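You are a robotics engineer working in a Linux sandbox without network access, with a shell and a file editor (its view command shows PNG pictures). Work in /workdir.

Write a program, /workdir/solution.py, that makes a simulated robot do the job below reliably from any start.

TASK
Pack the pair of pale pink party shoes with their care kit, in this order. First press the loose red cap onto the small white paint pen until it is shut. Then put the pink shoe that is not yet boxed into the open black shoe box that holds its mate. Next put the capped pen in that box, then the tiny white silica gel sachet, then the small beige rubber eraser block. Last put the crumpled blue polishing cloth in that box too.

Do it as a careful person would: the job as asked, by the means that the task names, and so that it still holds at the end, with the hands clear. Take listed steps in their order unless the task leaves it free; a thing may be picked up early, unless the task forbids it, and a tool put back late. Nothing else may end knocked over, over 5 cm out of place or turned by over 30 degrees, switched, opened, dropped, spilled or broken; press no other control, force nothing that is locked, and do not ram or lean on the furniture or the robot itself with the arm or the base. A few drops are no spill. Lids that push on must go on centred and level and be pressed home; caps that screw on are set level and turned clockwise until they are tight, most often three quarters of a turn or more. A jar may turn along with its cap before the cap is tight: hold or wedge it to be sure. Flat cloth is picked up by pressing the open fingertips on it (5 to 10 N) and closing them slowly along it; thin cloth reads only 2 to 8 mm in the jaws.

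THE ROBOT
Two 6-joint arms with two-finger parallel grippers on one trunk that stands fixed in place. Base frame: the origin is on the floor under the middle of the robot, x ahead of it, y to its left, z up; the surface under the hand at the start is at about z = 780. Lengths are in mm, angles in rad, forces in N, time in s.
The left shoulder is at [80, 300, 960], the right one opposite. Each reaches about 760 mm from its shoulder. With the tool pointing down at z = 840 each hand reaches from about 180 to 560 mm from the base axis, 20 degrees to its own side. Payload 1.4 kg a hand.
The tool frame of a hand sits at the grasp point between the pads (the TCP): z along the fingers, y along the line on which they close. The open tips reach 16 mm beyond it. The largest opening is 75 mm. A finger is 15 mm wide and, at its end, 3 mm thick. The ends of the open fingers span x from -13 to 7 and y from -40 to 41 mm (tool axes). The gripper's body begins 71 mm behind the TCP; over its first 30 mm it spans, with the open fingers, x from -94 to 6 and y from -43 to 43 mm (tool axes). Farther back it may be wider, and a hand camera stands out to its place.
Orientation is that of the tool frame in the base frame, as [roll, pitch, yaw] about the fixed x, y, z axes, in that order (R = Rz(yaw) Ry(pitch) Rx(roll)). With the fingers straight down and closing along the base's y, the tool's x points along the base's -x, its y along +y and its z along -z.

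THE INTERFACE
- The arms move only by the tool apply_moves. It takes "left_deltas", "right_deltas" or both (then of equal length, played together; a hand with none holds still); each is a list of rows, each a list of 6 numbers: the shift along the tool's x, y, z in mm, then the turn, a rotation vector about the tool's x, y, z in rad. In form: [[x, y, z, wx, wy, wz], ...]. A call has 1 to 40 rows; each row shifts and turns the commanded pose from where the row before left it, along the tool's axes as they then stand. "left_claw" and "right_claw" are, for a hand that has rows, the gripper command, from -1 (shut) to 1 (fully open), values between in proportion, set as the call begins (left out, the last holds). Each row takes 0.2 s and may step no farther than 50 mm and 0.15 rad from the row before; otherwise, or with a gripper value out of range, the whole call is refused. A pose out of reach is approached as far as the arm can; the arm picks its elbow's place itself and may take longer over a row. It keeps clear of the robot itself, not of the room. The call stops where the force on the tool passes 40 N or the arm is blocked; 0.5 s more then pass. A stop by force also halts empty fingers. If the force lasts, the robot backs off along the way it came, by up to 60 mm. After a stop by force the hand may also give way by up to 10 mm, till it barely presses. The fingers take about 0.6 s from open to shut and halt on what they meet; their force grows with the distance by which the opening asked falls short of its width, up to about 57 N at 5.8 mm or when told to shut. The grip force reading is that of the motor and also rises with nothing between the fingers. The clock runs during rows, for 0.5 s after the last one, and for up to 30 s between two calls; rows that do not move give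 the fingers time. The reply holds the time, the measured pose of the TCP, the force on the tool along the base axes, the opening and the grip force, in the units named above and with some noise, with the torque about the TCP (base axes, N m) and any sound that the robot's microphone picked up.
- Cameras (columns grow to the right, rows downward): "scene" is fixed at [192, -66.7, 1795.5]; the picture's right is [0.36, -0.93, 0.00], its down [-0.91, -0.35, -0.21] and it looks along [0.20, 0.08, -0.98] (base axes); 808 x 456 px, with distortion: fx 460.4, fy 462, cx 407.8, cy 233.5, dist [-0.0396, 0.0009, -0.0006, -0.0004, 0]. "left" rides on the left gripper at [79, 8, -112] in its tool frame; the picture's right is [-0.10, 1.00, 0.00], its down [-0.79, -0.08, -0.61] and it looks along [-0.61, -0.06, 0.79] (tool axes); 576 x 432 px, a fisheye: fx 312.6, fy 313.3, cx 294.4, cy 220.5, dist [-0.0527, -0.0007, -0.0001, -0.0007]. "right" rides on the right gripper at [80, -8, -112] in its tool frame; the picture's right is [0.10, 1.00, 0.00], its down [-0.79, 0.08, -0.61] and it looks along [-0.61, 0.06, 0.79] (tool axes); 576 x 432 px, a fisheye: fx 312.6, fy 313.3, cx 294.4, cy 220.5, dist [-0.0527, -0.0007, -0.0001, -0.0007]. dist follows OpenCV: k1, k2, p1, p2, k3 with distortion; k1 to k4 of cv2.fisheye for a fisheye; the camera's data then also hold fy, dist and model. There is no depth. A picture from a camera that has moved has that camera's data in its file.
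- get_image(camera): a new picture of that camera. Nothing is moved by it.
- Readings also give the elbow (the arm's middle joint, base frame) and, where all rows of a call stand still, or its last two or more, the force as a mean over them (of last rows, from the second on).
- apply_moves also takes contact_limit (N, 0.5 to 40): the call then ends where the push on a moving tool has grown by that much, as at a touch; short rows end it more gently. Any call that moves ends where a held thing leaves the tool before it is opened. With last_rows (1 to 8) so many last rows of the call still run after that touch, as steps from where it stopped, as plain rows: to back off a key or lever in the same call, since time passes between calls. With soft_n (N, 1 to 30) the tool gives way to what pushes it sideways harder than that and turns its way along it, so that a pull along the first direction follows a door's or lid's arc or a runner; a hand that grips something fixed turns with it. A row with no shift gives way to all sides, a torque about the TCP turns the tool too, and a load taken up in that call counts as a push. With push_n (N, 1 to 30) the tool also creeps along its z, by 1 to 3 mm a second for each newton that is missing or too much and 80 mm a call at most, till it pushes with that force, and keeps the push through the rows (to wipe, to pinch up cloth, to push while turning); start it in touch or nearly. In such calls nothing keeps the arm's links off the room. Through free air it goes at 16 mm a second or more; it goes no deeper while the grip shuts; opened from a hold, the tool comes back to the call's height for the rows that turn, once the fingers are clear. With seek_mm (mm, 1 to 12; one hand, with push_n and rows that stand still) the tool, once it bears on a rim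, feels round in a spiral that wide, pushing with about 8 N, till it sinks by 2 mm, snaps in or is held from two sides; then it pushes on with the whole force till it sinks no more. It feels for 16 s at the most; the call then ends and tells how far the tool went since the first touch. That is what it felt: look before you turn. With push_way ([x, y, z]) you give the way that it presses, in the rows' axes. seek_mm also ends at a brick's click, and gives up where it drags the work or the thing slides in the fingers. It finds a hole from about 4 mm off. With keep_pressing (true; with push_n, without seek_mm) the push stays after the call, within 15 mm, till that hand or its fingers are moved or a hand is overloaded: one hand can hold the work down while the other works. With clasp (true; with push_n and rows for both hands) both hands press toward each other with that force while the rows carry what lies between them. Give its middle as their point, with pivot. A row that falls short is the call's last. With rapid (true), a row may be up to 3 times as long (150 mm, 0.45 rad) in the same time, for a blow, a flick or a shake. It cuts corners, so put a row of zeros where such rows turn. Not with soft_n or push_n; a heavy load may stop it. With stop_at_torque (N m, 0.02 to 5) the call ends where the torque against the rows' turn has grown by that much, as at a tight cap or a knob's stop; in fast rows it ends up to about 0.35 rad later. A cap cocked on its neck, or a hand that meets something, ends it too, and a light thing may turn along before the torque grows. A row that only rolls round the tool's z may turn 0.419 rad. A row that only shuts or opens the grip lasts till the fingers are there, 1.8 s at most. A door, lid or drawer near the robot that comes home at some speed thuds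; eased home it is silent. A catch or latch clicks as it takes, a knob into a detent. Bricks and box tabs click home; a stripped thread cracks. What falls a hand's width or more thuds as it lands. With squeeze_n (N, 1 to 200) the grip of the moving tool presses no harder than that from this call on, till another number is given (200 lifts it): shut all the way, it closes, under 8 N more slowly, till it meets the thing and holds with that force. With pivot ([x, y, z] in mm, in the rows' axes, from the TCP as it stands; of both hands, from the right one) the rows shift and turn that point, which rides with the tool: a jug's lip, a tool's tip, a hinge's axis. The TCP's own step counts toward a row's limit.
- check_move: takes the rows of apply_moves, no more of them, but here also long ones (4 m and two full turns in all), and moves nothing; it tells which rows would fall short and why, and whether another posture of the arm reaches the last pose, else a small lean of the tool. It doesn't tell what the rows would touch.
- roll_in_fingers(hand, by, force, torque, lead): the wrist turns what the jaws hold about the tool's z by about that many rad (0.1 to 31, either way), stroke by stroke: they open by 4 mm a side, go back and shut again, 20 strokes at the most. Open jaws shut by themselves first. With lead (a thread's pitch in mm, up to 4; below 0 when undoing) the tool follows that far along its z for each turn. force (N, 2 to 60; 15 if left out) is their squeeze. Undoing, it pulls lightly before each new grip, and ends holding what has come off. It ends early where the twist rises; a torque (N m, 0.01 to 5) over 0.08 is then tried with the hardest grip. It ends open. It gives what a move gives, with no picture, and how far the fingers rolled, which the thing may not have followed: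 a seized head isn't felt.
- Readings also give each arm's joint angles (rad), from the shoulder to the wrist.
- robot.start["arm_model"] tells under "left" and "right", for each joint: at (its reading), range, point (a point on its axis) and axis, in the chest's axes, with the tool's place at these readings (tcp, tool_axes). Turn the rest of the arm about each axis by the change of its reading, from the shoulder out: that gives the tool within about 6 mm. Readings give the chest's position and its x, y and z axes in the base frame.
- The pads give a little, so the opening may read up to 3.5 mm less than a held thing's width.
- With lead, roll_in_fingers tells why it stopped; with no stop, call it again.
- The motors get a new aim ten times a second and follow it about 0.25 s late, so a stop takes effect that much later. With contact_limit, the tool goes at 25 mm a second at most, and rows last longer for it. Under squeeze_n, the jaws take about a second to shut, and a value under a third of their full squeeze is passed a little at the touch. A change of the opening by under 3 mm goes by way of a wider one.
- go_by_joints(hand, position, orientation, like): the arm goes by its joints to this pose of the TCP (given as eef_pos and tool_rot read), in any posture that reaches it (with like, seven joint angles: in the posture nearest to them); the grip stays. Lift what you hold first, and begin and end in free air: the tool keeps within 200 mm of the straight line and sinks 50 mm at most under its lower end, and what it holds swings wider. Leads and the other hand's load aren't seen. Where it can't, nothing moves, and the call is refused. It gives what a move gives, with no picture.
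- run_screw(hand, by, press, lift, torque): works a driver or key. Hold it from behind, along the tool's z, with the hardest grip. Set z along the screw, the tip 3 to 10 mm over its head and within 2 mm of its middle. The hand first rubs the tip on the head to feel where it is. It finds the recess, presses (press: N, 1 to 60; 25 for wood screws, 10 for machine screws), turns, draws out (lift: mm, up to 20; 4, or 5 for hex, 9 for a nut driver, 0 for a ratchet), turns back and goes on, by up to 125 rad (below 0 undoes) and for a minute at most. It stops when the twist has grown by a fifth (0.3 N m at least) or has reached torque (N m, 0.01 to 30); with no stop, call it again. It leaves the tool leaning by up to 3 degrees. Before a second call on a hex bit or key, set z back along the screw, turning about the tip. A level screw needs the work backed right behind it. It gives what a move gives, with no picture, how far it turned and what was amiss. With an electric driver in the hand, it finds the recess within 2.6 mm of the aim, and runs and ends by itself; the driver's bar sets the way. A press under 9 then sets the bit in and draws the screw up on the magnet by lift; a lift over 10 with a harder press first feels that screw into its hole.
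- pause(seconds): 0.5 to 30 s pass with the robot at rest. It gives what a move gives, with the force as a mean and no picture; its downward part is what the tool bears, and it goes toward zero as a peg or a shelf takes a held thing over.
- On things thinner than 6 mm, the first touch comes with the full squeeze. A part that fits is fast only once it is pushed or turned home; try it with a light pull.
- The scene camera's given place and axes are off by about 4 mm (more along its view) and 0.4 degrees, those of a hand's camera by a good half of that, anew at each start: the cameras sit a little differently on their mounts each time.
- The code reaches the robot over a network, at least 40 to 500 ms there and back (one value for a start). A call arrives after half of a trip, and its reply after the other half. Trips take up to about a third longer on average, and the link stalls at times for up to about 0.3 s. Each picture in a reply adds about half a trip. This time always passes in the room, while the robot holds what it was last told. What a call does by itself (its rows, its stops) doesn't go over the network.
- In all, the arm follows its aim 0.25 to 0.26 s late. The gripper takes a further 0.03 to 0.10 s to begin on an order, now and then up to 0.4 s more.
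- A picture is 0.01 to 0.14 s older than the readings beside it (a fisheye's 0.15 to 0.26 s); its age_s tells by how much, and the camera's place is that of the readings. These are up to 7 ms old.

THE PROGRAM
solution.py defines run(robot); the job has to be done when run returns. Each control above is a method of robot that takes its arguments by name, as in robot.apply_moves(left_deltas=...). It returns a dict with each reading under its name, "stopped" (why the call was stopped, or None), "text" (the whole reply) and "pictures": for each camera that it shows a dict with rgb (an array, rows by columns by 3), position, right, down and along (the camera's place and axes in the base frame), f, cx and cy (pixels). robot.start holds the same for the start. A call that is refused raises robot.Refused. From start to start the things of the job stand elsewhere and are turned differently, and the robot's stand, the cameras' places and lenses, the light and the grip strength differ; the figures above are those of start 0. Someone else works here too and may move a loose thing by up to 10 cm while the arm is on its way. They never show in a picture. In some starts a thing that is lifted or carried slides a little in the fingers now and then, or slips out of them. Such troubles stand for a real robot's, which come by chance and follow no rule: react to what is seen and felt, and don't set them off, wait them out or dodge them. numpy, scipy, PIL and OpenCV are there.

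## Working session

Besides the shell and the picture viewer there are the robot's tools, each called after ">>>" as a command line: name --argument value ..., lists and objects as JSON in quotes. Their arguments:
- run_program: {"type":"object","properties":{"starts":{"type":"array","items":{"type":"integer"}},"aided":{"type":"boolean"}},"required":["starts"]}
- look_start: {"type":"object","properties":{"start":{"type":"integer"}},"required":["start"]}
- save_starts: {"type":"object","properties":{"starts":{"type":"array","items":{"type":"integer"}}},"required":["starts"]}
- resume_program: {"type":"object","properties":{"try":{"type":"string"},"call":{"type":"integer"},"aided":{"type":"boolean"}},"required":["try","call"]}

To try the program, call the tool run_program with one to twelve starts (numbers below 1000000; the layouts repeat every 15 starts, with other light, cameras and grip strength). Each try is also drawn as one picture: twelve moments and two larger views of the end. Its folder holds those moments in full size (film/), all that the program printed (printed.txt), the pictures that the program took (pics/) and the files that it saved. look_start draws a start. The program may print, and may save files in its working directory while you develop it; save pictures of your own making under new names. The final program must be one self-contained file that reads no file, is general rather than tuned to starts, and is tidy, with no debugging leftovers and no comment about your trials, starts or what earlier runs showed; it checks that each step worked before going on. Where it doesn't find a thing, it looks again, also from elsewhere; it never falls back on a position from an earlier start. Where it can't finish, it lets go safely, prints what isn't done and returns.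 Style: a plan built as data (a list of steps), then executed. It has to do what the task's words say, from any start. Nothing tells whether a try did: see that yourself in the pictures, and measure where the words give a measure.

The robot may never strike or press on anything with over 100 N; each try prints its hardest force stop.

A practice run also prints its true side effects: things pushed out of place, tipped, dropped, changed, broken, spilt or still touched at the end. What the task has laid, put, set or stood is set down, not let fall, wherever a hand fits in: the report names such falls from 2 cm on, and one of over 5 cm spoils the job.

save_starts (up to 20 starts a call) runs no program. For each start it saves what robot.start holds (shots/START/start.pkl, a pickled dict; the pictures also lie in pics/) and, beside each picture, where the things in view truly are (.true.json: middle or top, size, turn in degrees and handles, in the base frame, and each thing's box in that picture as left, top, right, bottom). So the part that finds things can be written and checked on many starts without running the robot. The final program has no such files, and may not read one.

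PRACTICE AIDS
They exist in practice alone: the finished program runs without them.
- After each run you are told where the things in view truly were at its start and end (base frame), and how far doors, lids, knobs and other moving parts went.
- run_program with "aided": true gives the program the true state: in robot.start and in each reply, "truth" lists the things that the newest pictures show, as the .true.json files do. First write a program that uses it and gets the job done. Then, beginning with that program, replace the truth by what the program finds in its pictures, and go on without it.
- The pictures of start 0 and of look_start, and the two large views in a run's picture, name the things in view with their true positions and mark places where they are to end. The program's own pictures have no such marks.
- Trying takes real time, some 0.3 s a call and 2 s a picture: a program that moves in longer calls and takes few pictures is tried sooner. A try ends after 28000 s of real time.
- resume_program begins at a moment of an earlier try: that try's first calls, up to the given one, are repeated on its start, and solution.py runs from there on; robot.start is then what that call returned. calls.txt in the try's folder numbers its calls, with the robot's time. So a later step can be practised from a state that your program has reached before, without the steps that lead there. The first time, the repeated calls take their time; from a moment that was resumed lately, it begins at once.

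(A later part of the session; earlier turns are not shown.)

```bash
cd /workdir; cat src/f_plan.py src/g_cap.py
```

```text
# ---------------------------------------------------------------- the things

@dataclass(frozen=True)
class Grip:
    """One way to take a thing."""
    turn: float  # degrees of the hand's yaw against the thing's
    lean: float  # degrees
    width: tuple  # what the fingers read with the thing between them
    cost: float = 0.0
    back: float = 0.0  # how far the hand stands back to see all of the thing
    play: float = 24.0  # how much wider the fingers open
    ahead: float = 0.0  # how much farther than usual the thing sticks out toward the camera
    spare: bool = False  # good only for laying the thing down elsewhere

    @property
    def opening(self):
        return min(self.width[1] + self.play, 75)


@dataclass(frozen=True, eq=False)
class Thing:
    name: str
    shape: object
    solid: list  # stations (along, half width, height)
    grips: list
    spot: tuple = (0, 0, 0)  # the point of it that comes between the fingers
    pad: tuple = (0, 0, 10)  # and where, in the tool frame
    flat: bool = True  # the fingertips go down till they touch the table
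    looks: tuple = (70, 30)  # heights over the grasp at which the hand looks
    carry: float = Hand.CRUISE
    room: float = 12.0  # the least distance of the grasp point from the box's walls

    def grasp(self, pose, grip):
        rotation = pointing_down(pose.yaw + np.radians(grip.turn), grip.lean)
        position = pose.to_base(self.spot) - rotation @ np.add(self.pad, [grip.ahead, 0, 0])
        tips = (finger_corners(0, 1) @ rotation.T)[:, 2].min()
        return Frame(at_height(position, max(position[2], TABLE + pose.rise - tips)), rotation)


def grips(turns, leans, width, cost=0.0, **fields):
    """Grips at all these turns and leans, wide open or less so; the first lean is the best."""
    return [Grip(turn_, lean, width, cost + 0.25 * (abs(lean - leans[0]) + 24 - play), play=play, **fields)
            for turn_, lean, play in product(turns, leans, (24, 12))]


LEANS = (14, 6, 22, 30, 38)
SHOE_SOLID = [(-124, 18, 114), (-105, 30, 98), (-85, 32, 82), (-50, 32, 52), (-20, 32, 33),
              (5, 36, 22), (25, 37, 36), (45, 35, 44), (90, 19, 32), (124, 3, 16)]

OPEN_PEN = Thing("pen", PEN, [(-46, 7, 13), (46, 7, 13)],
                 grips([180], (0, 10), (8, 15)) + grips([0, 180], LEANS, (8, 15), 60, spare=True))
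CAP = Thing("cap", STANDING_CAP, oblong(14, 14, 32),
            [Grip(turn_, 25, (9, 17), abs(turn_ - 80) / 10) for turn_ in range(-20, 101, 20)],
            spot=(0, 0, 26.5), pad=(-2, 0, 8), flat=False, looks=(70, 26))
FALLEN_CAP = Thing("cap", LYING_CAP, oblong(32, 14, 14),
                   grips([180], (0, 10), (9, 17), ahead=2) + grips([0, 180], LEANS, (9, 17), 20, spare=True)
                   + grips([90, 270], LEANS, (26, 35), 30, spare=True))
LOOSE_SHOE = Thing("shoe", SHOE, SHOE_SOLID,
                   [Grip(0, 10, (46, 69)), Grip(0, 20, (46, 69), 5), Grip(180, 28, (46, 69), back=120)],
                   spot=(-72, 3, 60), pad=(0, 0, 0), flat=False, looks=(105,), carry=985)
SHUT_PEN = Thing("capped pen", CAPPED_PEN, [(-46, 7, 13), (57, 7, 14)], grips([0, 180], LEANS, (8, 15)),
                 spot=(4, 0, 0))
GEL_SACHET = Thing("sachet", SACHET, oblong(46, 23, 4),
                   grips([0, 180], LEANS, (15, 27)) + grips([90, 270], LEANS, (36, 50), 10), pad=(1, 0, 15))
RUBBER = Thing("eraser", ERASER, oblong(56, 40, 16),
               grips([0, 180], LEANS, (34, 45)) + grips([90, 270], LEANS, (50, 61), 6), pad=(0, 0, 8))
BLUE_CLOTH = Thing("cloth", CLOTH, oblong(40, 40, 20), grips([0, 15, -15, 30], (20, 26, 32, 37, 41, 45), (0.8, 45)),
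                   pad=(0, 0, 12), looks=(70,), carry=1030, room=70)


# ---------------------------------------------------------------- the room to move in

class Terrain:
    """A map of the known things' heights, and of where unknown things stand."""

    CELL, CENTRE, REACH = 4, np.array([450.0, 0.0]), 640
    CLUTTER_TOP = 960.0

    def __init__(self, view, box, solids):
        self.plane = grid(self.CENTRE, self.REACH, self.CELL, TABLE)
        outside = (abs(box.from_base(self.plane)[..., :2]) - BOX_INNER).max(-1)
        self.heights = np.select([outside < -1, outside < 8], [BOX_FLOOR + 4, BOX_RIM], TABLE).astype(np.float32)
        for frame, stations in solids:
            points = frame.to_base(band(stations, 2))
            np.maximum.at(self.heights.ravel(), self.cells(points), points[:, 2])
        self.widened = {margin: cv2.dilate(self.heights, self.disc(margin)).ravel() for margin in (0, 4, 8, 12, 16)}
        self.bare = (view.sample(1 - view.covered, self.plane) > 0.5) & (self.heights == TABLE)
        beyond_rim = (abs(box.from_base(view.cast(self.plane, BOX_RIM))[..., :2]) - BOX_INNER).max(-1)
        covered = ((view.sample(view.covered - view.blue, self.plane) > 0.5)
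                   & (np.minimum(outside, beyond_rim) > 14) & (self.plane[..., 0] > box.x - 100))
        self.clutter = cv2.blur(cv2.morphologyEx(covered.astype(np.float32), cv2.MORPH_OPEN, self.disc(28)), (7, 7))

    def disc(self, radius):
        return cv2.getStructuringElement(cv2.MORPH_ELLIPSE, (2 * (radius // self.CELL) + 1,) * 2)

    def steps(self, offsets):
        """Offsets as steps in the flattened map."""
        return np.rint(offsets[..., :2] / self.CELL).astype(int) @ [len(self.plane), 1]

    def cells(self, points):
        return self.steps(points - self.plane[0, 0])

    def hidden_share(self, camera, points):
        """How much of the points the known things hide from a camera."""
        rays = np.linspace(points, np.broadcast_to(camera, points.shape), 40)[3:]
        return (self.widened[0][self.cells(rays)] > rays[..., 2]).any(0).mean()

    def crowding(self, frame, grip):
        """How badly a hand at this frame would get in among other things, as its fingers open and shut."""
        points = frame.to_base(np.vstack([hand_points(grip.opening), hand_points(grip.width[0])]))
        cells, z = self.cells(points), points[:, 2]
        sunk = {margin: np.maximum(self.widened[margin][cells] - z, 0) for margin in (0, 4, 12)}
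        risk = (self.clutter.ravel()[cells] * np.maximum(self.CLUTTER_TOP - z, 0)).mean()
        return 40 * sunk[0].mean() + 2 * sunk[4].max() + 0.4 * sunk[12].max() + 3 * risk

    def grip_cost(self, thing, pose, grip):
        """The less, the farther the hand keeps from everything else and the better it sees the thing."""
        grasp = thing.grasp(pose, grip)
        hidden = self.hidden_share(grasp.to_base(CAMERA) + thing.looks[-1] * UP, pose.to_base(band(thing.solid, 6)))
        return grip.cost + self.crowding(grasp, grip) + 40 * hidden

    def choose_grip(self, hands, thing, pose, tried):
        """The best hand and grip within reach. The first hand is preferred, and so are grips not yet tried."""
        options = [(self.grip_cost(thing, pose, grip) + 8 * tried.count((thing, grip.turn)) + 50 * rank, hand, grip)
                   for (rank, hand), grip in product(enumerate(hands), thing.grips)]
        for _, hand, grip in sorted(options, key=lambda option: option[0]):
            if all(hand.reaches(thing.grasp(pose, grip).shifted(height * UP)) for height in (0, thing.looks[-1])):
                return hand, grip
        raise Trouble(f"the {thing.name} is out of reach")

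    def choose_lay(self, hand, taker):
        """A pose on the bare table for the hand's load, in which the taker can take it by a proper grip."""
        load, options = hand.load, []
        room = cv2.distanceTransform(self.bare.astype(np.uint8), cv2.DIST_L2, 5).ravel() * self.CELL
        spots = self.plane[::5, ::5].reshape(-1, 3)
        radii = np.maximum(*(np.linalg.norm(spots - at_height(h.shoulder, TABLE), axis=1) for h in (hand, taker)))
        for spot, yaw in product(spots[(radii < 540) & (room[self.cells(spots)] > 24)], range(0, 360, 20)):
            pose = Pose(*spot[:2], np.radians(yaw))
            free = min(room[self.cells(pose.to_base(band(load.thing.solid, 6)))].min(), 60)
            laying = pose.frame @ load.frame.inverse
            cost = self.crowding(laying, load.grip) - 0.5 * free + 0.02 * np.linalg.norm(spot - hand.frame.position)
            options += [(cost + self.grip_cost(load.thing, pose, grip), pose, laying, load.thing.grasp(pose, grip))
                        for grip in load.thing.grips if free > 12 and not grip.spare]
        for _, pose, laying, taking in sorted(options, key=lambda option: option[0]):
            beyond = 12 * unit(at_height(taking.position - taker.shoulder, 0))
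            if hand.reaches(laying, 0.2) and taker.reaches(taking.shifted(beyond + 30 * UP), 0.25):
                return pose
        raise Trouble(f"there is no room to lay the {load.thing.name} down")

    def choose_spot(self, hand, box):
        """The tool's frame within reach at which its load comes to rest low in the box, with the least fall."""
        load = hand.load
        half = BOX_INNER - load.thing.room
        spots = box.to_base(block(*(np.linspace(-h, h, int(h / 3) + 1) for h in half), (0,)))
        cells, radii = self.cells(spots), np.linalg.norm((spots - hand.shoulder)[:, :2], axis=1)
        underside = load.frame.to_base(band(load.thing.solid, 5) * [1, 1, 0])
        points = hand_points(hand.width + 10)
        tips, body = np.vstack([points[points[:, 2] > -20], underside]), points[points[:, 2] <= -20]

        def resting(margin, offsets):
            offsets = offsets[offsets[:, 2] < 125].astype(np.float32)
            return (self.widened[margin][cells[:, None] + self.steps(offsets)] - offsets[:, 2]).max(1)

        heading = np.arctan2(box.y - hand.shoulder[1], box.x - hand.shoulder[0])
        options, queue = [], []
        for yaw, tilt, bank in product(np.radians(range(-105, 106, 15)), (0, -12, 12, 24), (0, -15, 15)):
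            rotation = pointing_down(heading + yaw, load.grip.lean + tilt, bank)
            heights = np.maximum(resting(4, tips @ rotation.T), resting(8, body @ rotation.T))
            at_worst = np.maximum(heights, resting(16, body @ rotation.T))
            fall = at_worst - resting(0, underside @ rotation.T)
            costs = heights + 0.8 * fall + 0.3 * np.hypot(tilt, bank) + 1.5 * abs(yaw) + 0.02 * radii
            heapq.heappush(queue, (costs.min(), len(options)))
            options.append((rotation, heights, costs))
        while queue[0][0] < np.inf:
            index = queue[0][1]
            rotation, heights, costs = options[index]
            best = costs.argmin()
            frame = Frame(at_height(spots[best], heights[best]), rotation)
            if hand.reaches(frame) and hand.reaches(Frame(at_height(spots[best], BOX_RIM + 45), rotation), 0.05):
                return frame
            costs[radii > radii[best] - 8] = np.inf
            heapq.heapreplace(queue, (costs.min(), index))
        raise Trouble(f"the box is out of the {hand.side} hand's reach")


# ---------------------------------------------------------------- capping

class Capping:
    """Joins the pen in the left hand and the cap in the right one, in the air between the arms."""

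    MEETINGS = {CAP: np.array([330.0, 155.0, 912.0]), FALLEN_CAP: np.array([440.0, 130.0, 970.0])}
    MOUTHS = {CAP: ((0, 0, 0), (0, 0, 1)), FALLEN_CAP: ((16, 0, 6.9), (-1, 0, 0))}  # middle, and the way in
    WAY = np.array([0.0, -0.8, 0.6])  # the pen points this way
    PEN_SPIN, CAP_SPIN = np.radians([-8, -97])  # about that, so that the cameras look across each other
    PUSH, RUB, ROUNDS = 3.0, 4.0, 7  # N along the pen and across it, and rounds of rubbing, to find the neck

    def __init__(self, left, right):
        self.left, self.right = left, right
        self.nib, self.pen_way = left.load.frame.to_base([46, 0, 6.2]), left.load.frame.rotation[:, 0]
        self.meeting, (mouth, way) = self.MEETINGS[right.load.thing], self.MOUTHS[right.load.thing]
        self.mouth, self.cap_way = right.load.frame.to_base(mouth), right.load.frame.rotation @ way
        self.shift, self.bend = np.zeros(3), np.zeros(3)  # where the cameras see the cap, against the readings
        self.chance, self.stroke = np.random.default_rng(0), 0.0

    def holding(self, point, way, spin, gap):
        """The tool frame that brings a held point, and the way through it, onto the meeting line."""
        closing = turn(self.WAY * spin) @ unit(np.cross(self.WAY, UP))
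        rotation = Rotation.align_vectors([self.WAY, closing], [way, [0, 1, 0]])[0].as_matrix()
        return Frame(self.meeting + gap * self.WAY - rotation @ point, rotation)

    def lines(self):
        """The nib's tip, the pen's way, the cap's mouth and the way into it, by the readings."""
        left, right = self.left.frame, self.right.frame
        return (left.to_base(self.nib), left.rotation @ self.pen_way,
                right.to_base(self.mouth), right.rotation @ self.cap_way)

    def gauge(self, reach):
        """Measure with both hand cameras how the cap lies against the pen. False where one is not seen."""
        views = self.left.look(), self.right.look()
        nib, way, mouth, into = self.lines()
        pens = [find_nib(views[0], nib, way, 14), find_nib(views[1], nib - self.shift, way, reach)]
        caps = [find_mouth(views[0], mouth + self.shift, into, reach), find_mouth(views[1], mouth, into, 12)]
        if None in pens + caps:
            return False
        rays = caps[0][0] - views[0].position, pens[1][0] - views[1].position  # each to what the other hand holds
        sides = [unit(np.cross(way, ray)) for ray in rays]
        lengthwise = unit(np.cross(rays[0], sides[0]))
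        apart, bent = np.moveaxis(np.array(caps) - pens, 1, 0)
        offset = np.linalg.solve(sides + [lengthwise], np.r_[(apart * sides).sum(1), apart[0] @ lengthwise])
        bend = np.linalg.solve(sides + [way], np.r_[(bent * sides).sum(1), 0])
        self.nib = self.left.frame.inverse.to_base(pens[0][0])
        self.pen_way = pens[0][1] @ self.left.frame.rotation
        self.shift = offset - (mouth - pens[0][0])
        if offset @ way < 18:  # from farther off, too little of the cap is in the picture
            self.bend = bend - (into - pens[0][1])
        return True

    def misfit(self):
        """The gap from the nib to the mouth, the cap's sideways offset, and its turn out of line."""
        nib, way, mouth, into = self.lines()
        offset = mouth + self.shift - nib
        return offset @ way, offset - (offset @ way) * way, np.cross(way, into + self.bend)

    def meet(self):
        """Bring the cap ever nearer to the pen, till the left camera sees it too."""
        pen = self.holding(self.nib, self.pen_way, self.PEN_SPIN, 0)
        self.left.travel(pen)
        self.left.place(pen)
        self.right.travel(self.holding(self.mouth, self.cap_way, self.CAP_SPIN, 90))
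        for gap in (32, 19, 6, -7):
            self.right.move(self.holding(self.mouth, self.cap_way, self.CAP_SPIN, gap), step=10)
            if self.gauge(34):
                return
        raise Trouble("the cameras do not see both the nib and the cap")

    def mended(self, gap, share=1.0):
        """The right hand's goal, changed by a share of what the cap lacks to stand in line that far from the nib."""
        _, way, mouth, _ = self.lines()
        now, aside, swing = self.misfit()
        return self.right.goal.turned(-share * swing, mouth).shifted(share * ((gap - now) * way - aside))

    def line_up(self, goal):
        """Creep up till the cap arrives in line, each time by the same way so that the joints trail alike."""
        for share in (0.9, 0.7, 0.6, 0.5, 0.5, 0.5):
            back = goal.shifted(13 * self.lines()[1])
            self.right.follow(straight(self.right.goal, back, 10) + self.right.settling(back)
                              + straight(back, goal, 3.5) + [goal])
            if not (self.gauge(9) or self.gauge(30)):
                raise Trouble("the cameras lost sight of the nib or the cap")
            gap, aside, swing = self.misfit()
            if gap < 8 and np.linalg.norm(aside) < 1.3 and np.linalg.norm(swing) < 0.06:
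                break
            goal = self.mended(4.5, share)

    def bear(self, postures, forces):
        """Let the arms, from these postures, bear against each other; the forces are those on the cap."""
        mouth = self.lines()[2]
        return drive({hand: [hand.chain.pushing(angles, hand.sign * force, mouth) for force in forces]
                      for hand, angles in postures.items()})

    def rubbing(self, push, strokes):
        """Forces that keep up a push while they rub to and fro across it, each stroke in a new direction."""
        ends = [push]
        for _ in range(strokes):
            self.stroke += np.pi + self.chance.uniform(-0.9, 0.9)
            ends.append(push + self.RUB * turn(unit(push) * self.stroke) @ unit(np.cross(push, UP)))
        return [force for pair in zip(ends, ends[1:] + [push]) for force in np.linspace(*pair, 4)[1:]]

    def slide_on(self):
        """Put the cap over the nib and rub it to and fro till the pen's neck slips in. False where it does not."""
        way = self.lines()[1]
        self.right.move(self.right.goal.shifted(-(self.misfit()[0] + 9) * way), step=2.5)
        postures = {hand: hand.chain.solve(hand.aim) for hand in (self.left, self.right)}
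        push = self.PUSH * way
        self.bear(postures, [push / 2, push])
        for _ in range(self.ROUNDS):
            gap, aside, _ = self.misfit()
            if np.linalg.norm(aside) > 6.5:
                break
            if gap < -16:
                return True
            self.bear(postures, self.rubbing(push, 4))
        self.bear(postures, [push / 2, 0 * push])
        return False

    def press(self):
        """Press the two together with both arms, then ease off. True where the cap snapped home."""
        way, postures = self.lines()[1], {hand: hand.angles for hand in (self.left, self.right)}
        force, snapped = 3, False
        for harder, strokes in ((16, 0), (26, 0), (29, 4), (34, 4)):
            forces = np.outer(np.r_[np.arange(force, harder, 1.5), [harder] * 3], way)
            heard = self.bear(postures, [*forces, *self.rubbing(harder * way, strokes)])["text"]
            force, snapped = harder, "snap" in heard or "click" in heard
            if snapped:
                break
        self.bear(postures, np.outer(np.r_[np.arange(force, 0, -3), 0, 0], way))
        return snapped

    def part(self):
        """Draw the right hand back along the pen."""
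        self.right.move(self.right.frame.shifted(60 * self.lines()[1]), step=10)

    def join(self):
        """True where the pen is shut; the cap is then left on it."""
        try:
            self.meet()
            goal = self.mended(6)
            for _ in range(4):
                self.line_up(goal)
                goal = self.right.goal
                if self.slide_on() and self.press():
                    self.right.load = None
                    self.right.set_fingers(45)
                    return True
            return False
        finally:
            self.part()
```

```bash
cd /workdir; cat src/h_job.py; cat devtail.py
```

```text
# ---------------------------------------------------------------- the job

class Job:
    """What is known of the table, and what the hands can do on it."""

    TABLE_MIDDLE = np.array([500.0, 0.0])

    def __init__(self, robot):
        self.robot = robot
        readings = dict(robot.start)
        self.left, self.right = self.hands = Hand(robot, "left", readings), Hand(robot, "right", readings)
        self.loose = {OPEN_PEN, CAP, LOOSE_SHOE, GEL_SACHET, RUBBER, BLUE_CLOTH}
        self.places = {}  # of the loose things, as last seen
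        self.box, self.scene, self.first_scene = None, None, None
        self.shoes = []  # in the box, as poses in its frame
        self.laid = []  # all else that a hand would meet in the box: (frame in the box's, solid)
        self.tried = []  # (thing, turn) of the grips so far
        self.let_go = set()  # things that left the fingers over the box

    # ---- looking

    def park(self, hand):
        """Take the hand out of the way and out of the scene camera's view."""
        rest = Frame(np.array([280, 400 * hand.sign, 1010.0]), pointing_down(0.4 * hand.sign))
        if np.linalg.norm(hand.goal.position - rest.position) > 30:
            hand.travel(rest, hand.load.thing.carry if hand.load else Hand.CRUISE)

    def in_box(self, points, margin=0.0):
        return (abs(self.box.from_base(points)[..., :2]) < BOX_INNER + margin).all(-1)

    def changed(self, points):
        """Where the table no longer looks as it did at first; a fallen thing can only lie there, or hidden."""
        return self.scene.sample(self.scene.changed_from(self.first_scene), points) > 0.5

    def search(self, view, thing):
        """Where a loose thing lies, in a picture."""
        reach = 800 if thing is BLUE_CLOTH else 620

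        def allowed(points):
            radii = [np.linalg.norm((points - hand.shoulder)[..., :2], axis=-1) for hand in self.hands]
            near = np.minimum(*radii) < reach
            if thing is FALLEN_CAP:
                near &= np.linalg.norm(points - Capping.MEETINGS[CAP], axis=-1) < 380
                return near & (self.changed(points) | self.in_box(points, 40))
            if thing in self.let_go:
                near &= self.changed(points) & ~self.in_box(view.cast(points, BOX_RIM), 6)
            return near & ~self.in_box(points, 10)

        return thing.shape.search(view, self.TABLE_MIDDLE, 440, allowed)

    def boxed_shoes(self):
        yaws = self.box.yaw + np.radians([end + turn_ for end in (0, 180) for turn_ in range(-16, 17, 8)])
        lanes = (self.box.to_base([0, side * 38, 0])[:2] for side in (1, -1))
        found = [BOXED_SHOE.search(self.scene, lane, 20, yaws=yaws) for lane in lanes]
        found = sorted((pose for pose in found if pose), key=lambda pose: -pose.score)
        if len(found) == 2 and found[0].distance(found[1]) < 45:
            found.pop()
        return [Pose(*self.box.from_base(pose.frame.position)[:2], pose.yaw - self.box.yaw) for pose in found]

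    def survey(self):
        """Park the hands and see with the scene camera where everything is."""
        for hand in self.hands:
            self.park(hand)
        self.scene = View(self.robot.get_image(camera="scene")["pictures"]["scene"])
        box = BOX.search(self.scene, self.TABLE_MIDDLE, 300)
        if box is None:
            raise Trouble("the shoe box is not seen")
        self.box, self.first_scene = box, self.first_scene or self.scene
        if self.let_go <= {LOOSE_SHOE}:  # later the shoes are partly covered
            shoes = self.boxed_shoes()
            if len(shoes) == 2 or not self.let_go:
                self.shoes = shoes
            if len(shoes) == 2 and self.let_go:
                self.loose.discard(LOOSE_SHOE)
        held = [hand.load.thing.name for hand in self.hands if hand.holds()]
        self.places = {thing: self.search(self.scene, thing) for thing in self.loose if thing.name not in held}

    def lookout(self, hand, height=955, ahead=-55, aside=165):
        """A frame beside the box from which the hand sees its rim and the table."""
        return hand.overhead(Frame(self.box.to_base([ahead, aside * hand.sign, 0]), DOWN), height)

    def sight_box(self, hand):
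        """Calibrate the hand on the box's rim."""
        height = hand.load.thing.carry if hand.load else 955
        for ahead, aside in ((-55, 165), (-100, 110)):
            frame = self.lookout(hand, height, ahead, aside)
            hand.travel(frame, height)
            if hand.calibrate(self.box):
                return
        raise Trouble(f"the {hand.side} hand does not see the box where it was")

    def locate(self, thing):
        """Where a loose thing lies. What the scene camera misses, the hands look for."""
        for hand, (ahead, aside) in product(self.hands, ((-55, 165), (-130, 260), (40, 260))):
            if self.places.get(thing) is None and not hand.load:
                hand.travel(self.lookout(hand, 1000, ahead, aside), opening=75)
                hand.calibrate(self.box)
                self.places[thing] = self.search(hand.look(), thing)
        if self.places.get(thing) is None:
            raise Unseen(f"the {thing.name} is not found")
        return self.places[thing]

    def terrain(self, without="", box_shut=False):
        boxed = [(Frame(at_height(pose.xy, BOX_FLOOR + 3 - TABLE), yawed(pose.yaw)), SHOE_SOLID) for pose in self.shoes]
        solids = [(self.box.frame @ frame, solid) for frame, solid in boxed + self.laid]
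        solids += [(pose.frame, thing.solid) for thing, pose in self.places.items() if pose and thing.name != without]
        return Terrain(self.scene, self.box, solids + [(self.box.frame, RIM)] * box_shut)

    # ---- handling

    def pick(self, thing, *hands):
        """Pick the thing up with one of these hands, by preference the first, and return that hand."""
        pose = self.locate(thing)
        terrain = self.terrain(thing.name, box_shut=not self.in_box(pose.frame.position))
        hand, grip = terrain.choose_grip(hands, thing, pose, self.tried)
        self.tried.append((thing, grip.turn))
        for other in self.hands:
            if other is not hand and not other.load:
                self.park(other)
        if hand.doubt is Hand.FIRST_DOUBT:
            self.sight_box(hand)
        for height in thing.looks:
            grasp = thing.grasp(pose, grip)
            back = grip.back * unit(at_height(grasp.rotation[:, 0], 0))
            hover = hand.overhead(grasp.shifted(back), grasp.position[2] + height)
            if height == thing.looks[0]:
                hand.travel(hover, opening=75)
            hand.place(hover)
            pose = thing.shape.confirm(hand.look(), pose)
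            if pose is None:
                raise Unseen(f"the {thing.name} is not where it was seen")
        grasp = thing.grasp(pose, grip)
        if grip.back:
            hand.move(hand.overhead(grasp, hover.position[2]))
        hand.place(grasp.shifted(12 * UP if thing.flat else 0), 0.8, opening=grip.opening)
        if thing.flat:
            hand.touch_down(grasp.shifted(3 * UP))
        if hand.frame.position[2] > grasp.position[2] + (20 if thing.flat else 9):
            raise Trouble(f"the fingers met something above the {thing.name}")
        held = hand.frame.inverse @ pose.frame
        hand.set_fingers(0, 8, squeeze_n=20)
        hand.set_fingers(0, 2, squeeze_n=200)
        hand.load = Load(thing, grip, held.shifted([0, -held.to_base(thing.spot)[1], 0]), grasp)
        self.places[thing] = None
        self.check_load(hand, thing)
        hand.move(hand.overhead(grasp, grasp.position[2] + 35), step=10)
        self.check_load(hand, thing)
        return hand

    @staticmethod
    def check_load(hand, thing):
        if not hand.holds():
            raise Trouble(f"the {thing.name} is not in the fingers, which read {hand.width} mm")

    def release(self, hand):
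        """Open the fingers just enough, and draw them straight up."""
        thing, hand.load = hand.load.thing, None
        if self.in_box(hand.frame.position):
            self.let_go.add(thing)
        hand.set_fingers(hand.width + (35 if thing is BLUE_CLOTH else 10), 5)
        hand.move(hand.overhead(hand.goal, hand.frame.position[2] + 45), step=8)

    def put_down(self, hand, grasp=None):
        """Set the load down on the table: where it was taken, if no other frame of the hand is given."""
        grasp = grasp or hand.load.taken_at
        hand.travel(grasp.shifted(20 * UP), hand.load.thing.carry)
        hand.move(grasp.shifted(-3 * UP), step=5)
        self.release(hand)

    def lay_out(self, hand, taker):
        """Lay the load down in the open, turned so as to suit the taker."""
        thing = hand.load.thing
        pose = self.terrain(thing.name).choose_lay(hand, taker)
        self.put_down(hand, pose.frame @ hand.load.frame.inverse)
        self.places[thing] = pose

    def recover(self):
        """After trouble: free the fingers, rise, and make sure of the commanded frames."""
        for hand in self.hands:
            had = hand.load
            if had and not hand.holds() and self.in_box(hand.frame.position):
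                self.let_go.add(had.thing)
            if not hand.load:
                hand.set_fingers(hand.width + 12)
        for hand in reversed(self.hands):
            hand.move(hand.overhead(hand.goal, hand.load.thing.carry if hand.load else Hand.CRUISE), step=15)
            self.park(hand)
            if hand.adrift:
                hand.anchor()

    def give_up(self):
        """Set down what the hands hold, and take them away."""
        with contextlib.suppress(Trouble):
            self.recover()
        for hand in reversed(self.hands):
            with contextlib.suppress(Trouble):
                if hand.holds():
                    self.put_down(hand)
                self.park(hand)

    # ---- the steps

    @staticmethod
    def tell_ends(hand):
        """Turn the frame of the held fallen cap so that its x points to its mouth, where one end is in sight."""
        load = hand.load
        ahead = load.frame.rotation[0, 0]
        if abs(ahead) > 0.5:
            cap = hand.frame @ load.frame
            is_mouth = hollowness(hand.look(), cap.to_base([16 * np.sign(ahead), 0, 6.9]), cap.rotation[:, 0]) > 0.15
            if is_mouth != (ahead > 0):
                load.frame = load.frame @ Frame(np.zeros(3), yawed(np.pi))

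    def take_lying(self, thing, taker, *helpers):
        """Take the open pen or the fallen cap with its open end toward the camera, laying it out anew if need be."""
        for _ in range(4):
            hand = self.pick(thing, taker, *helpers)
            if thing is FALLEN_CAP:
                self.tell_ends(hand)
            if hand is taker and not hand.load.grip.spare and hand.load.frame.rotation[0, 0] > 0:
                return
            self.lay_out(hand, taker)
            helpers = ()
        raise Trouble(f"the {thing.name} could not be taken the right way round")

    def take_cap(self):
        """Take the cap with the right hand, whether it still stands or has fallen over."""
        forms = sorted(self.loose & {CAP, FALLEN_CAP}, key=lambda cap: (not self.places.get(cap), cap is not CAP))
        self.loose.add(FALLEN_CAP)
        for cap in forms:
            with contextlib.suppress(Unseen):
                return self.pick(cap, self.right) if cap is CAP else self.take_lying(cap, self.right, self.left)
        raise Trouble("the cap is not where it was seen")

    def cap_pen(self, thing):
        if not self.right.load:
            if self.left.load:
                self.lay_out(self.left, self.left)
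                self.survey()
            self.take_cap()
            self.right.travel(Frame(np.array([330, -75, 1000.0]), pointing_down(0.9, 25)))
            self.check_load(self.right, CAP)
        if not self.left.load:
            self.take_lying(OPEN_PEN, self.left)
        if not Capping(self.left, self.right).join():
            raise Trouble("the cap did not go on")
        self.loose = self.loose - {OPEN_PEN, CAP, FALLEN_CAP} | {thing}
        self.park(self.right)
        self.put_down(self.left)

    def is_capped(self, thing):
        return thing in self.loose

    def take(self, thing):
        """The hand that holds the thing, having picked it up if need be."""
        for hand in self.hands:
            if hand.load and hand.load.thing is thing:
                return hand
            if hand.load:
                self.put_down(hand)
                self.survey()
        pose = self.locate(thing)
        return self.pick(thing, *sorted(self.hands, key=lambda hand: np.linalg.norm(pose.xy - hand.shoulder[:2])))

    def pack_shoe(self, thing):
        if len(self.shoes) != 1:
            raise Trouble("the shoe in the box is not seen")
        hand, mate = self.take(thing), self.shoes[0]
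        side, facing = -np.sign(mate.y), 1 if hand.load.grip.turn == 0 else -1
        alongside = facing * np.cos(mate.yaw) > 0
        lane = (mate.y + side * (38 + BOX_INNER[1])) / 2 - side * (6 if alongside else 4)
        resting = Pose(4, lane, np.pi if facing < 0 else 0)
        goal = (self.box.frame @ Frame(at_height(resting.xy, BOX_FLOOR - TABLE), yawed(resting.yaw))
                @ hand.load.frame.inverse)
        self.sight_box(hand)
        # The wide front of the shoe passes the rim turned toward the middle of the box.
        for degrees in (5, 9, 1) if alongside else (3, 7, -1):
            inward = goal.turned(-side * facing * np.radians(degrees) * UP, goal.position)
            hand.travel(hand.overhead(inward, thing.carry), thing.carry)
            hand.calibrate(self.box)
            hand.place(inward.shifted(105 * UP))
            if hand.sink(((inward, 80), (inward, 60), (inward, 40), (goal, 20), (goal, 0)), 28):
                self.check_load(hand, thing)
                self.shoes.append(resting)
                return self.release(hand)
        raise Trouble("the shoe caught on its way into the box")

    def is_shoe_boxed(self, thing):
        return self.is_boxed(thing) and len(self.shoes) == 2

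    def pack(self, thing):
        hand = self.take(thing)
        self.sight_box(hand)
        for leeway in (12, 16, 22):
            goal = self.terrain().choose_spot(hand, self.box)
            hand.travel(hand.overhead(goal, thing.carry), thing.carry)
            hand.calibrate(self.box)
            hand.place(hand.overhead(goal, max(BOX_RIM + 45, goal.position[2] + 20)))
            hand.place(goal.shifted(18 * UP), 0.7)
            self.check_load(hand, thing)
            hand.touch_down(goal)
            # Whether the thing stays or the hand was held up, the place is taken.
            self.laid.append((self.box.frame.inverse @ hand.frame @ hand.load.frame, thing.solid))
            if hand.frame.position[2] < goal.position[2] + leeway:
                return self.release(hand)
        raise Trouble(f"the {thing.name} met something high in the box")

    def is_boxed(self, thing):
        """Whether the thing was let go over the box and is nowhere on the table."""
        if self.places.get(thing) is not None:
            self.let_go.discard(thing)
        return thing in self.let_go


@dataclass(frozen=True)
class Step:
    words: str
    action: object
    check: object
    thing: Thing


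PLAN = [
    Step("press the cap onto the pen", Job.cap_pen, Job.is_capped, SHUT_PEN),
    Step("put the shoe into the box", Job.pack_shoe, Job.is_shoe_boxed, LOOSE_SHOE),
    Step("put the pen into the box", Job.pack, Job.is_boxed, SHUT_PEN),
    Step("put the sachet into the box", Job.pack, Job.is_boxed, GEL_SACHET),
    Step("put the eraser into the box", Job.pack, Job.is_boxed, RUBBER),
    Step("put the cloth into the box", Job.pack, Job.is_boxed, BLUE_CLOTH),
]
TRIES = 6


def carry_out(job, step):
    """Try a step until the survey after it shows it done."""
    troubled = job.box is None
    for _ in range(2 * TRIES):
        try:
            if troubled:
                job.recover()
            else:
                step.action(job, step.thing)
            job.survey()
            troubled = False
            if step.check(job, step.thing):
                return True
        except Trouble as trouble:
            print(f"{step.words}: {trouble}")
            troubled = True
    return False


def run(robot):
    job = Job(robot)
    for number, step in enumerate(PLAN):
        if not carry_out(job, step):
            job.give_up()
            print("Not done:", "; ".join(step.words for step in PLAN[number:]))
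            return
        print("Done:", step.words)


# ======== development logging
np.set_printoptions(precision=1, suppress=True, linewidth=220)
import time as _time; _T0 = _time.time()
_LOG = open('log.txt', 'w', buffering=1); _S = dict(t=0, n=0, truth={}, pic='')
def log(*a): print('%4d %5.1f' % (_S['n'], _S['t']), *a, file=_LOG)
_NAMES = {'paint pen': 'pen', 'pen cap': 'cap', 'right party shoe': 'shoe', 'left party shoe': 'mate', 'silica gel sachet': 'sachet', 'crepe eraser': 'eraser', 'polishing cloth': 'cloth', 'open shoe box': 'box'}
class _Proxy:
    def __init__(s, r): s.r = r; s.start = r.start; s.Refused = r.Refused; s.note(r.start)
    def note(s, r):
        _S['t'] = r.get('t', _S['t'])
        for t in r.get('truth', []):
            k = _NAMES.get(t['name'])
            if k:
                v = np.array(list(t.get('centre', t.get('top'))) + [t.get('yaw', 0), t.get('tilt', 0)], float); o = _S['truth'].get(k)
                if o is None or abs(v - o).max() > 2.5: _S['truth'][k] = v; log('      T', k, v.astype(int), (np.array(t['corners']).astype(int).tolist(), t.get('top_z')) if k == 'cloth' else '')
    def __getattr__(s, name):
        def call(**a):
            if _time.time() - _T0 > 4300: log('WATCHDOG'); raise RuntimeError('watchdog')
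            r = getattr(s.r, name)(**a); _S['n'] += 1; s.note(r)
            ex = [l for l in r['text'].split('\n') if l and not l.strip().startswith(('left', 'right', 'chest', 't:', 'truth', 'stops so'))]
            if r['stopped'] or (ex and name != 'get_image'): log('   !!', name, r['stopped'], str(ex)[:400])
            return r
        return call
def _ang(R): return Rotation.from_matrix(R @ DOWN.T).as_euler('ZYX', degrees=True) * [1, -1, 1]
def _fp(p): return None if p is None else '(%.0f %.0f %.0fd s%.2f)' % (p.x, p.y, np.degrees(p.yaw), p.score)
def _wrap(cls, name, say):
    f = getattr(cls, name)
    def g(*a, **k):
        r = f(*a, **k); log(name, *say(r, *a, **k)); return r
    setattr(cls, name, g)
def _hs(h): return (h.side[0], h.frame.position, 'lag', h.reading.position - h.aim.position, np.degrees(turn_vector(h.reading.rotation @ h.aim.rotation.T)), 'w', h.width)
_wrap(Hand, 'move', lambda r, h, *a, **k: _hs(h)); _wrap(Hand, 'place', lambda r, h, *a, **k: _hs(h)); _wrap(Hand, 'set_fingers', lambda r, h, *a, **k: _hs(h))
_wrap(Hand, 'sink', lambda r, h, *a: (r,)); _wrap(Hand, 'touch_down', lambda r, h, g: ('above goal %.1f' % (h.frame.position[2] - g.position[2]),)); _wrap(Hand, 'travel', lambda r, h, *a, **k: _hs(h))
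_wrap(Hand, 'calibrate', lambda r, h, b: (h.side[0], r, h.frame.position, h.error[:3], np.degrees(h.error[3:])))
_wrap(Shape, 'confirm', lambda r, s, v, p: (_fp(p), '->', _fp(r)))
_wrap(RedCylinder, 'confirm', lambda r, s, v, p: (_fp(r), r and 'rise %.1f' % r.rise)); _wrap(Terrain, 'choose_lay', lambda r, *a: (_fp(r),))
_wrap(Job, 'survey', lambda r, j: (_fp(j.box), [_fp(p) for p in j.shoes], {t.name: _fp(p) for t, p in j.places.items()}))
_wrap(Terrain, 'choose_grip', lambda g, s, h, t, p, *a: (t.name, g[0].side, 'cost %.0f' % s.grip_cost(t, p, g[1]), g[1]))
_wrap(Terrain, 'choose_spot', lambda f, s, h, b: (b.from_base(f.position), _ang(f.rotation)))
def _mf(c): g, a, s = c.misfit(); return 'gap %.1f aside %.1f swing %.1f' % (g, np.linalg.norm(a), np.degrees(np.linalg.norm(s))), 'shift', c.shift, 'nib', c.nib
_wrap(Capping, 'gauge', lambda r, c, *a: (r, *_mf(c))); _wrap(Capping, 'bear', lambda r, c, *a: (*_mf(c)[:1], 'F', np.linalg.norm([r['left_force'], r['right_force']], axis=1))); _wrap(Capping, 'slide_on', lambda r, c: (r, *_mf(c))); _wrap(Capping, 'press', lambda r, c: (r, *_mf(c)))
_release = Job.release
def _rel(j, h):
    if DEVLOOK: h.look()
    log('release', h.load.thing.name, (h.frame @ h.load.frame).position); _release(j, h)
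    if DEVLOOK: h.look()
Job.release = _rel
_print = print
def print(*a, **k):
    _print(*a, **k)
    if 'file' not in k: log('>>', *a)
import pickle
_vinit = View.__init__
def _vi(s, picture, hidden=()): _vinit(s, picture, hidden); s._raw = picture
View.__init__ = _vi
def _named(): return {k: v for k, v in globals().items() if isinstance(v, (Thing, Shape))} | {'FD': Hand.FIRST_DOUBT}
def _save(job):
    ids = {id(v): k for k, v in _named().items()}
    class P(pickle.Pickler):
        def persistent_id(s, o):
            if isinstance(o, _Proxy): return 'robot'
            if isinstance(o, View): return ('view', o._raw)
            if isinstance(o, (Job, Hand, Chain, Frame, Pose, Load, Grip)): return ('obj', type(o).__name__, id(o), None if id(o) in seen else seen.add(id(o)) or vars(o))
            return ids.get(id(o))
    seen = set(); job.left.readings.pop('pictures', None)
    with open('ck%03d.pkl' % _S['n'], 'wb') as f: P(f).dump(job)
def _load(path, robot):
    objs = {}
    class U(pickle.Unpickler):
        def persistent_load(s, p):
            if p == 'robot': return robot
            if isinstance(p, str): return _named()[p]
            if p[0] == 'view': return View(p[1])
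            o = objs.setdefault(p[2], object.__new__(globals()[p[1]]))
            if p[3] is not None: vars(o).update(p[3])
            return o
    job = U(open(path, 'rb')).load(); job.loose = set(job.loose); return job
for _name in ('survey', 'pick'):
    def _ck(f):
        def g(j, *a): r = f(j, *a); _save(j); return r
        return g
    setattr(Job, _name, _ck(getattr(Job, _name)))
_run = run
DEVLOOK, STEPS, RESUME, EXPERIMENT = False, None, None, None
def run(robot):
    try:
        if STEPS is None and EXPERIMENT is None: return _run(_Proxy(robot))
        robot = _Proxy(robot)
        if RESUME: _S['n'] = RESUME[1]
        job = _load('/workdir/runs/%s/ck%03d.pkl' % RESUME, robot) if RESUME else Job(robot)
        if EXPERIMENT: EXPERIMENT(job)
        for i in STEPS or []: print('Done:' if carry_out(job, PLAN[i]) else 'FAILED:', PLAN[i].words)
    except Exception:
        import traceback; log(traceback.format_exc()); raise
_hol = hollowness
def hollowness(*a): r = _hol(*a); log('hollowness %.2f' % r); return r
```

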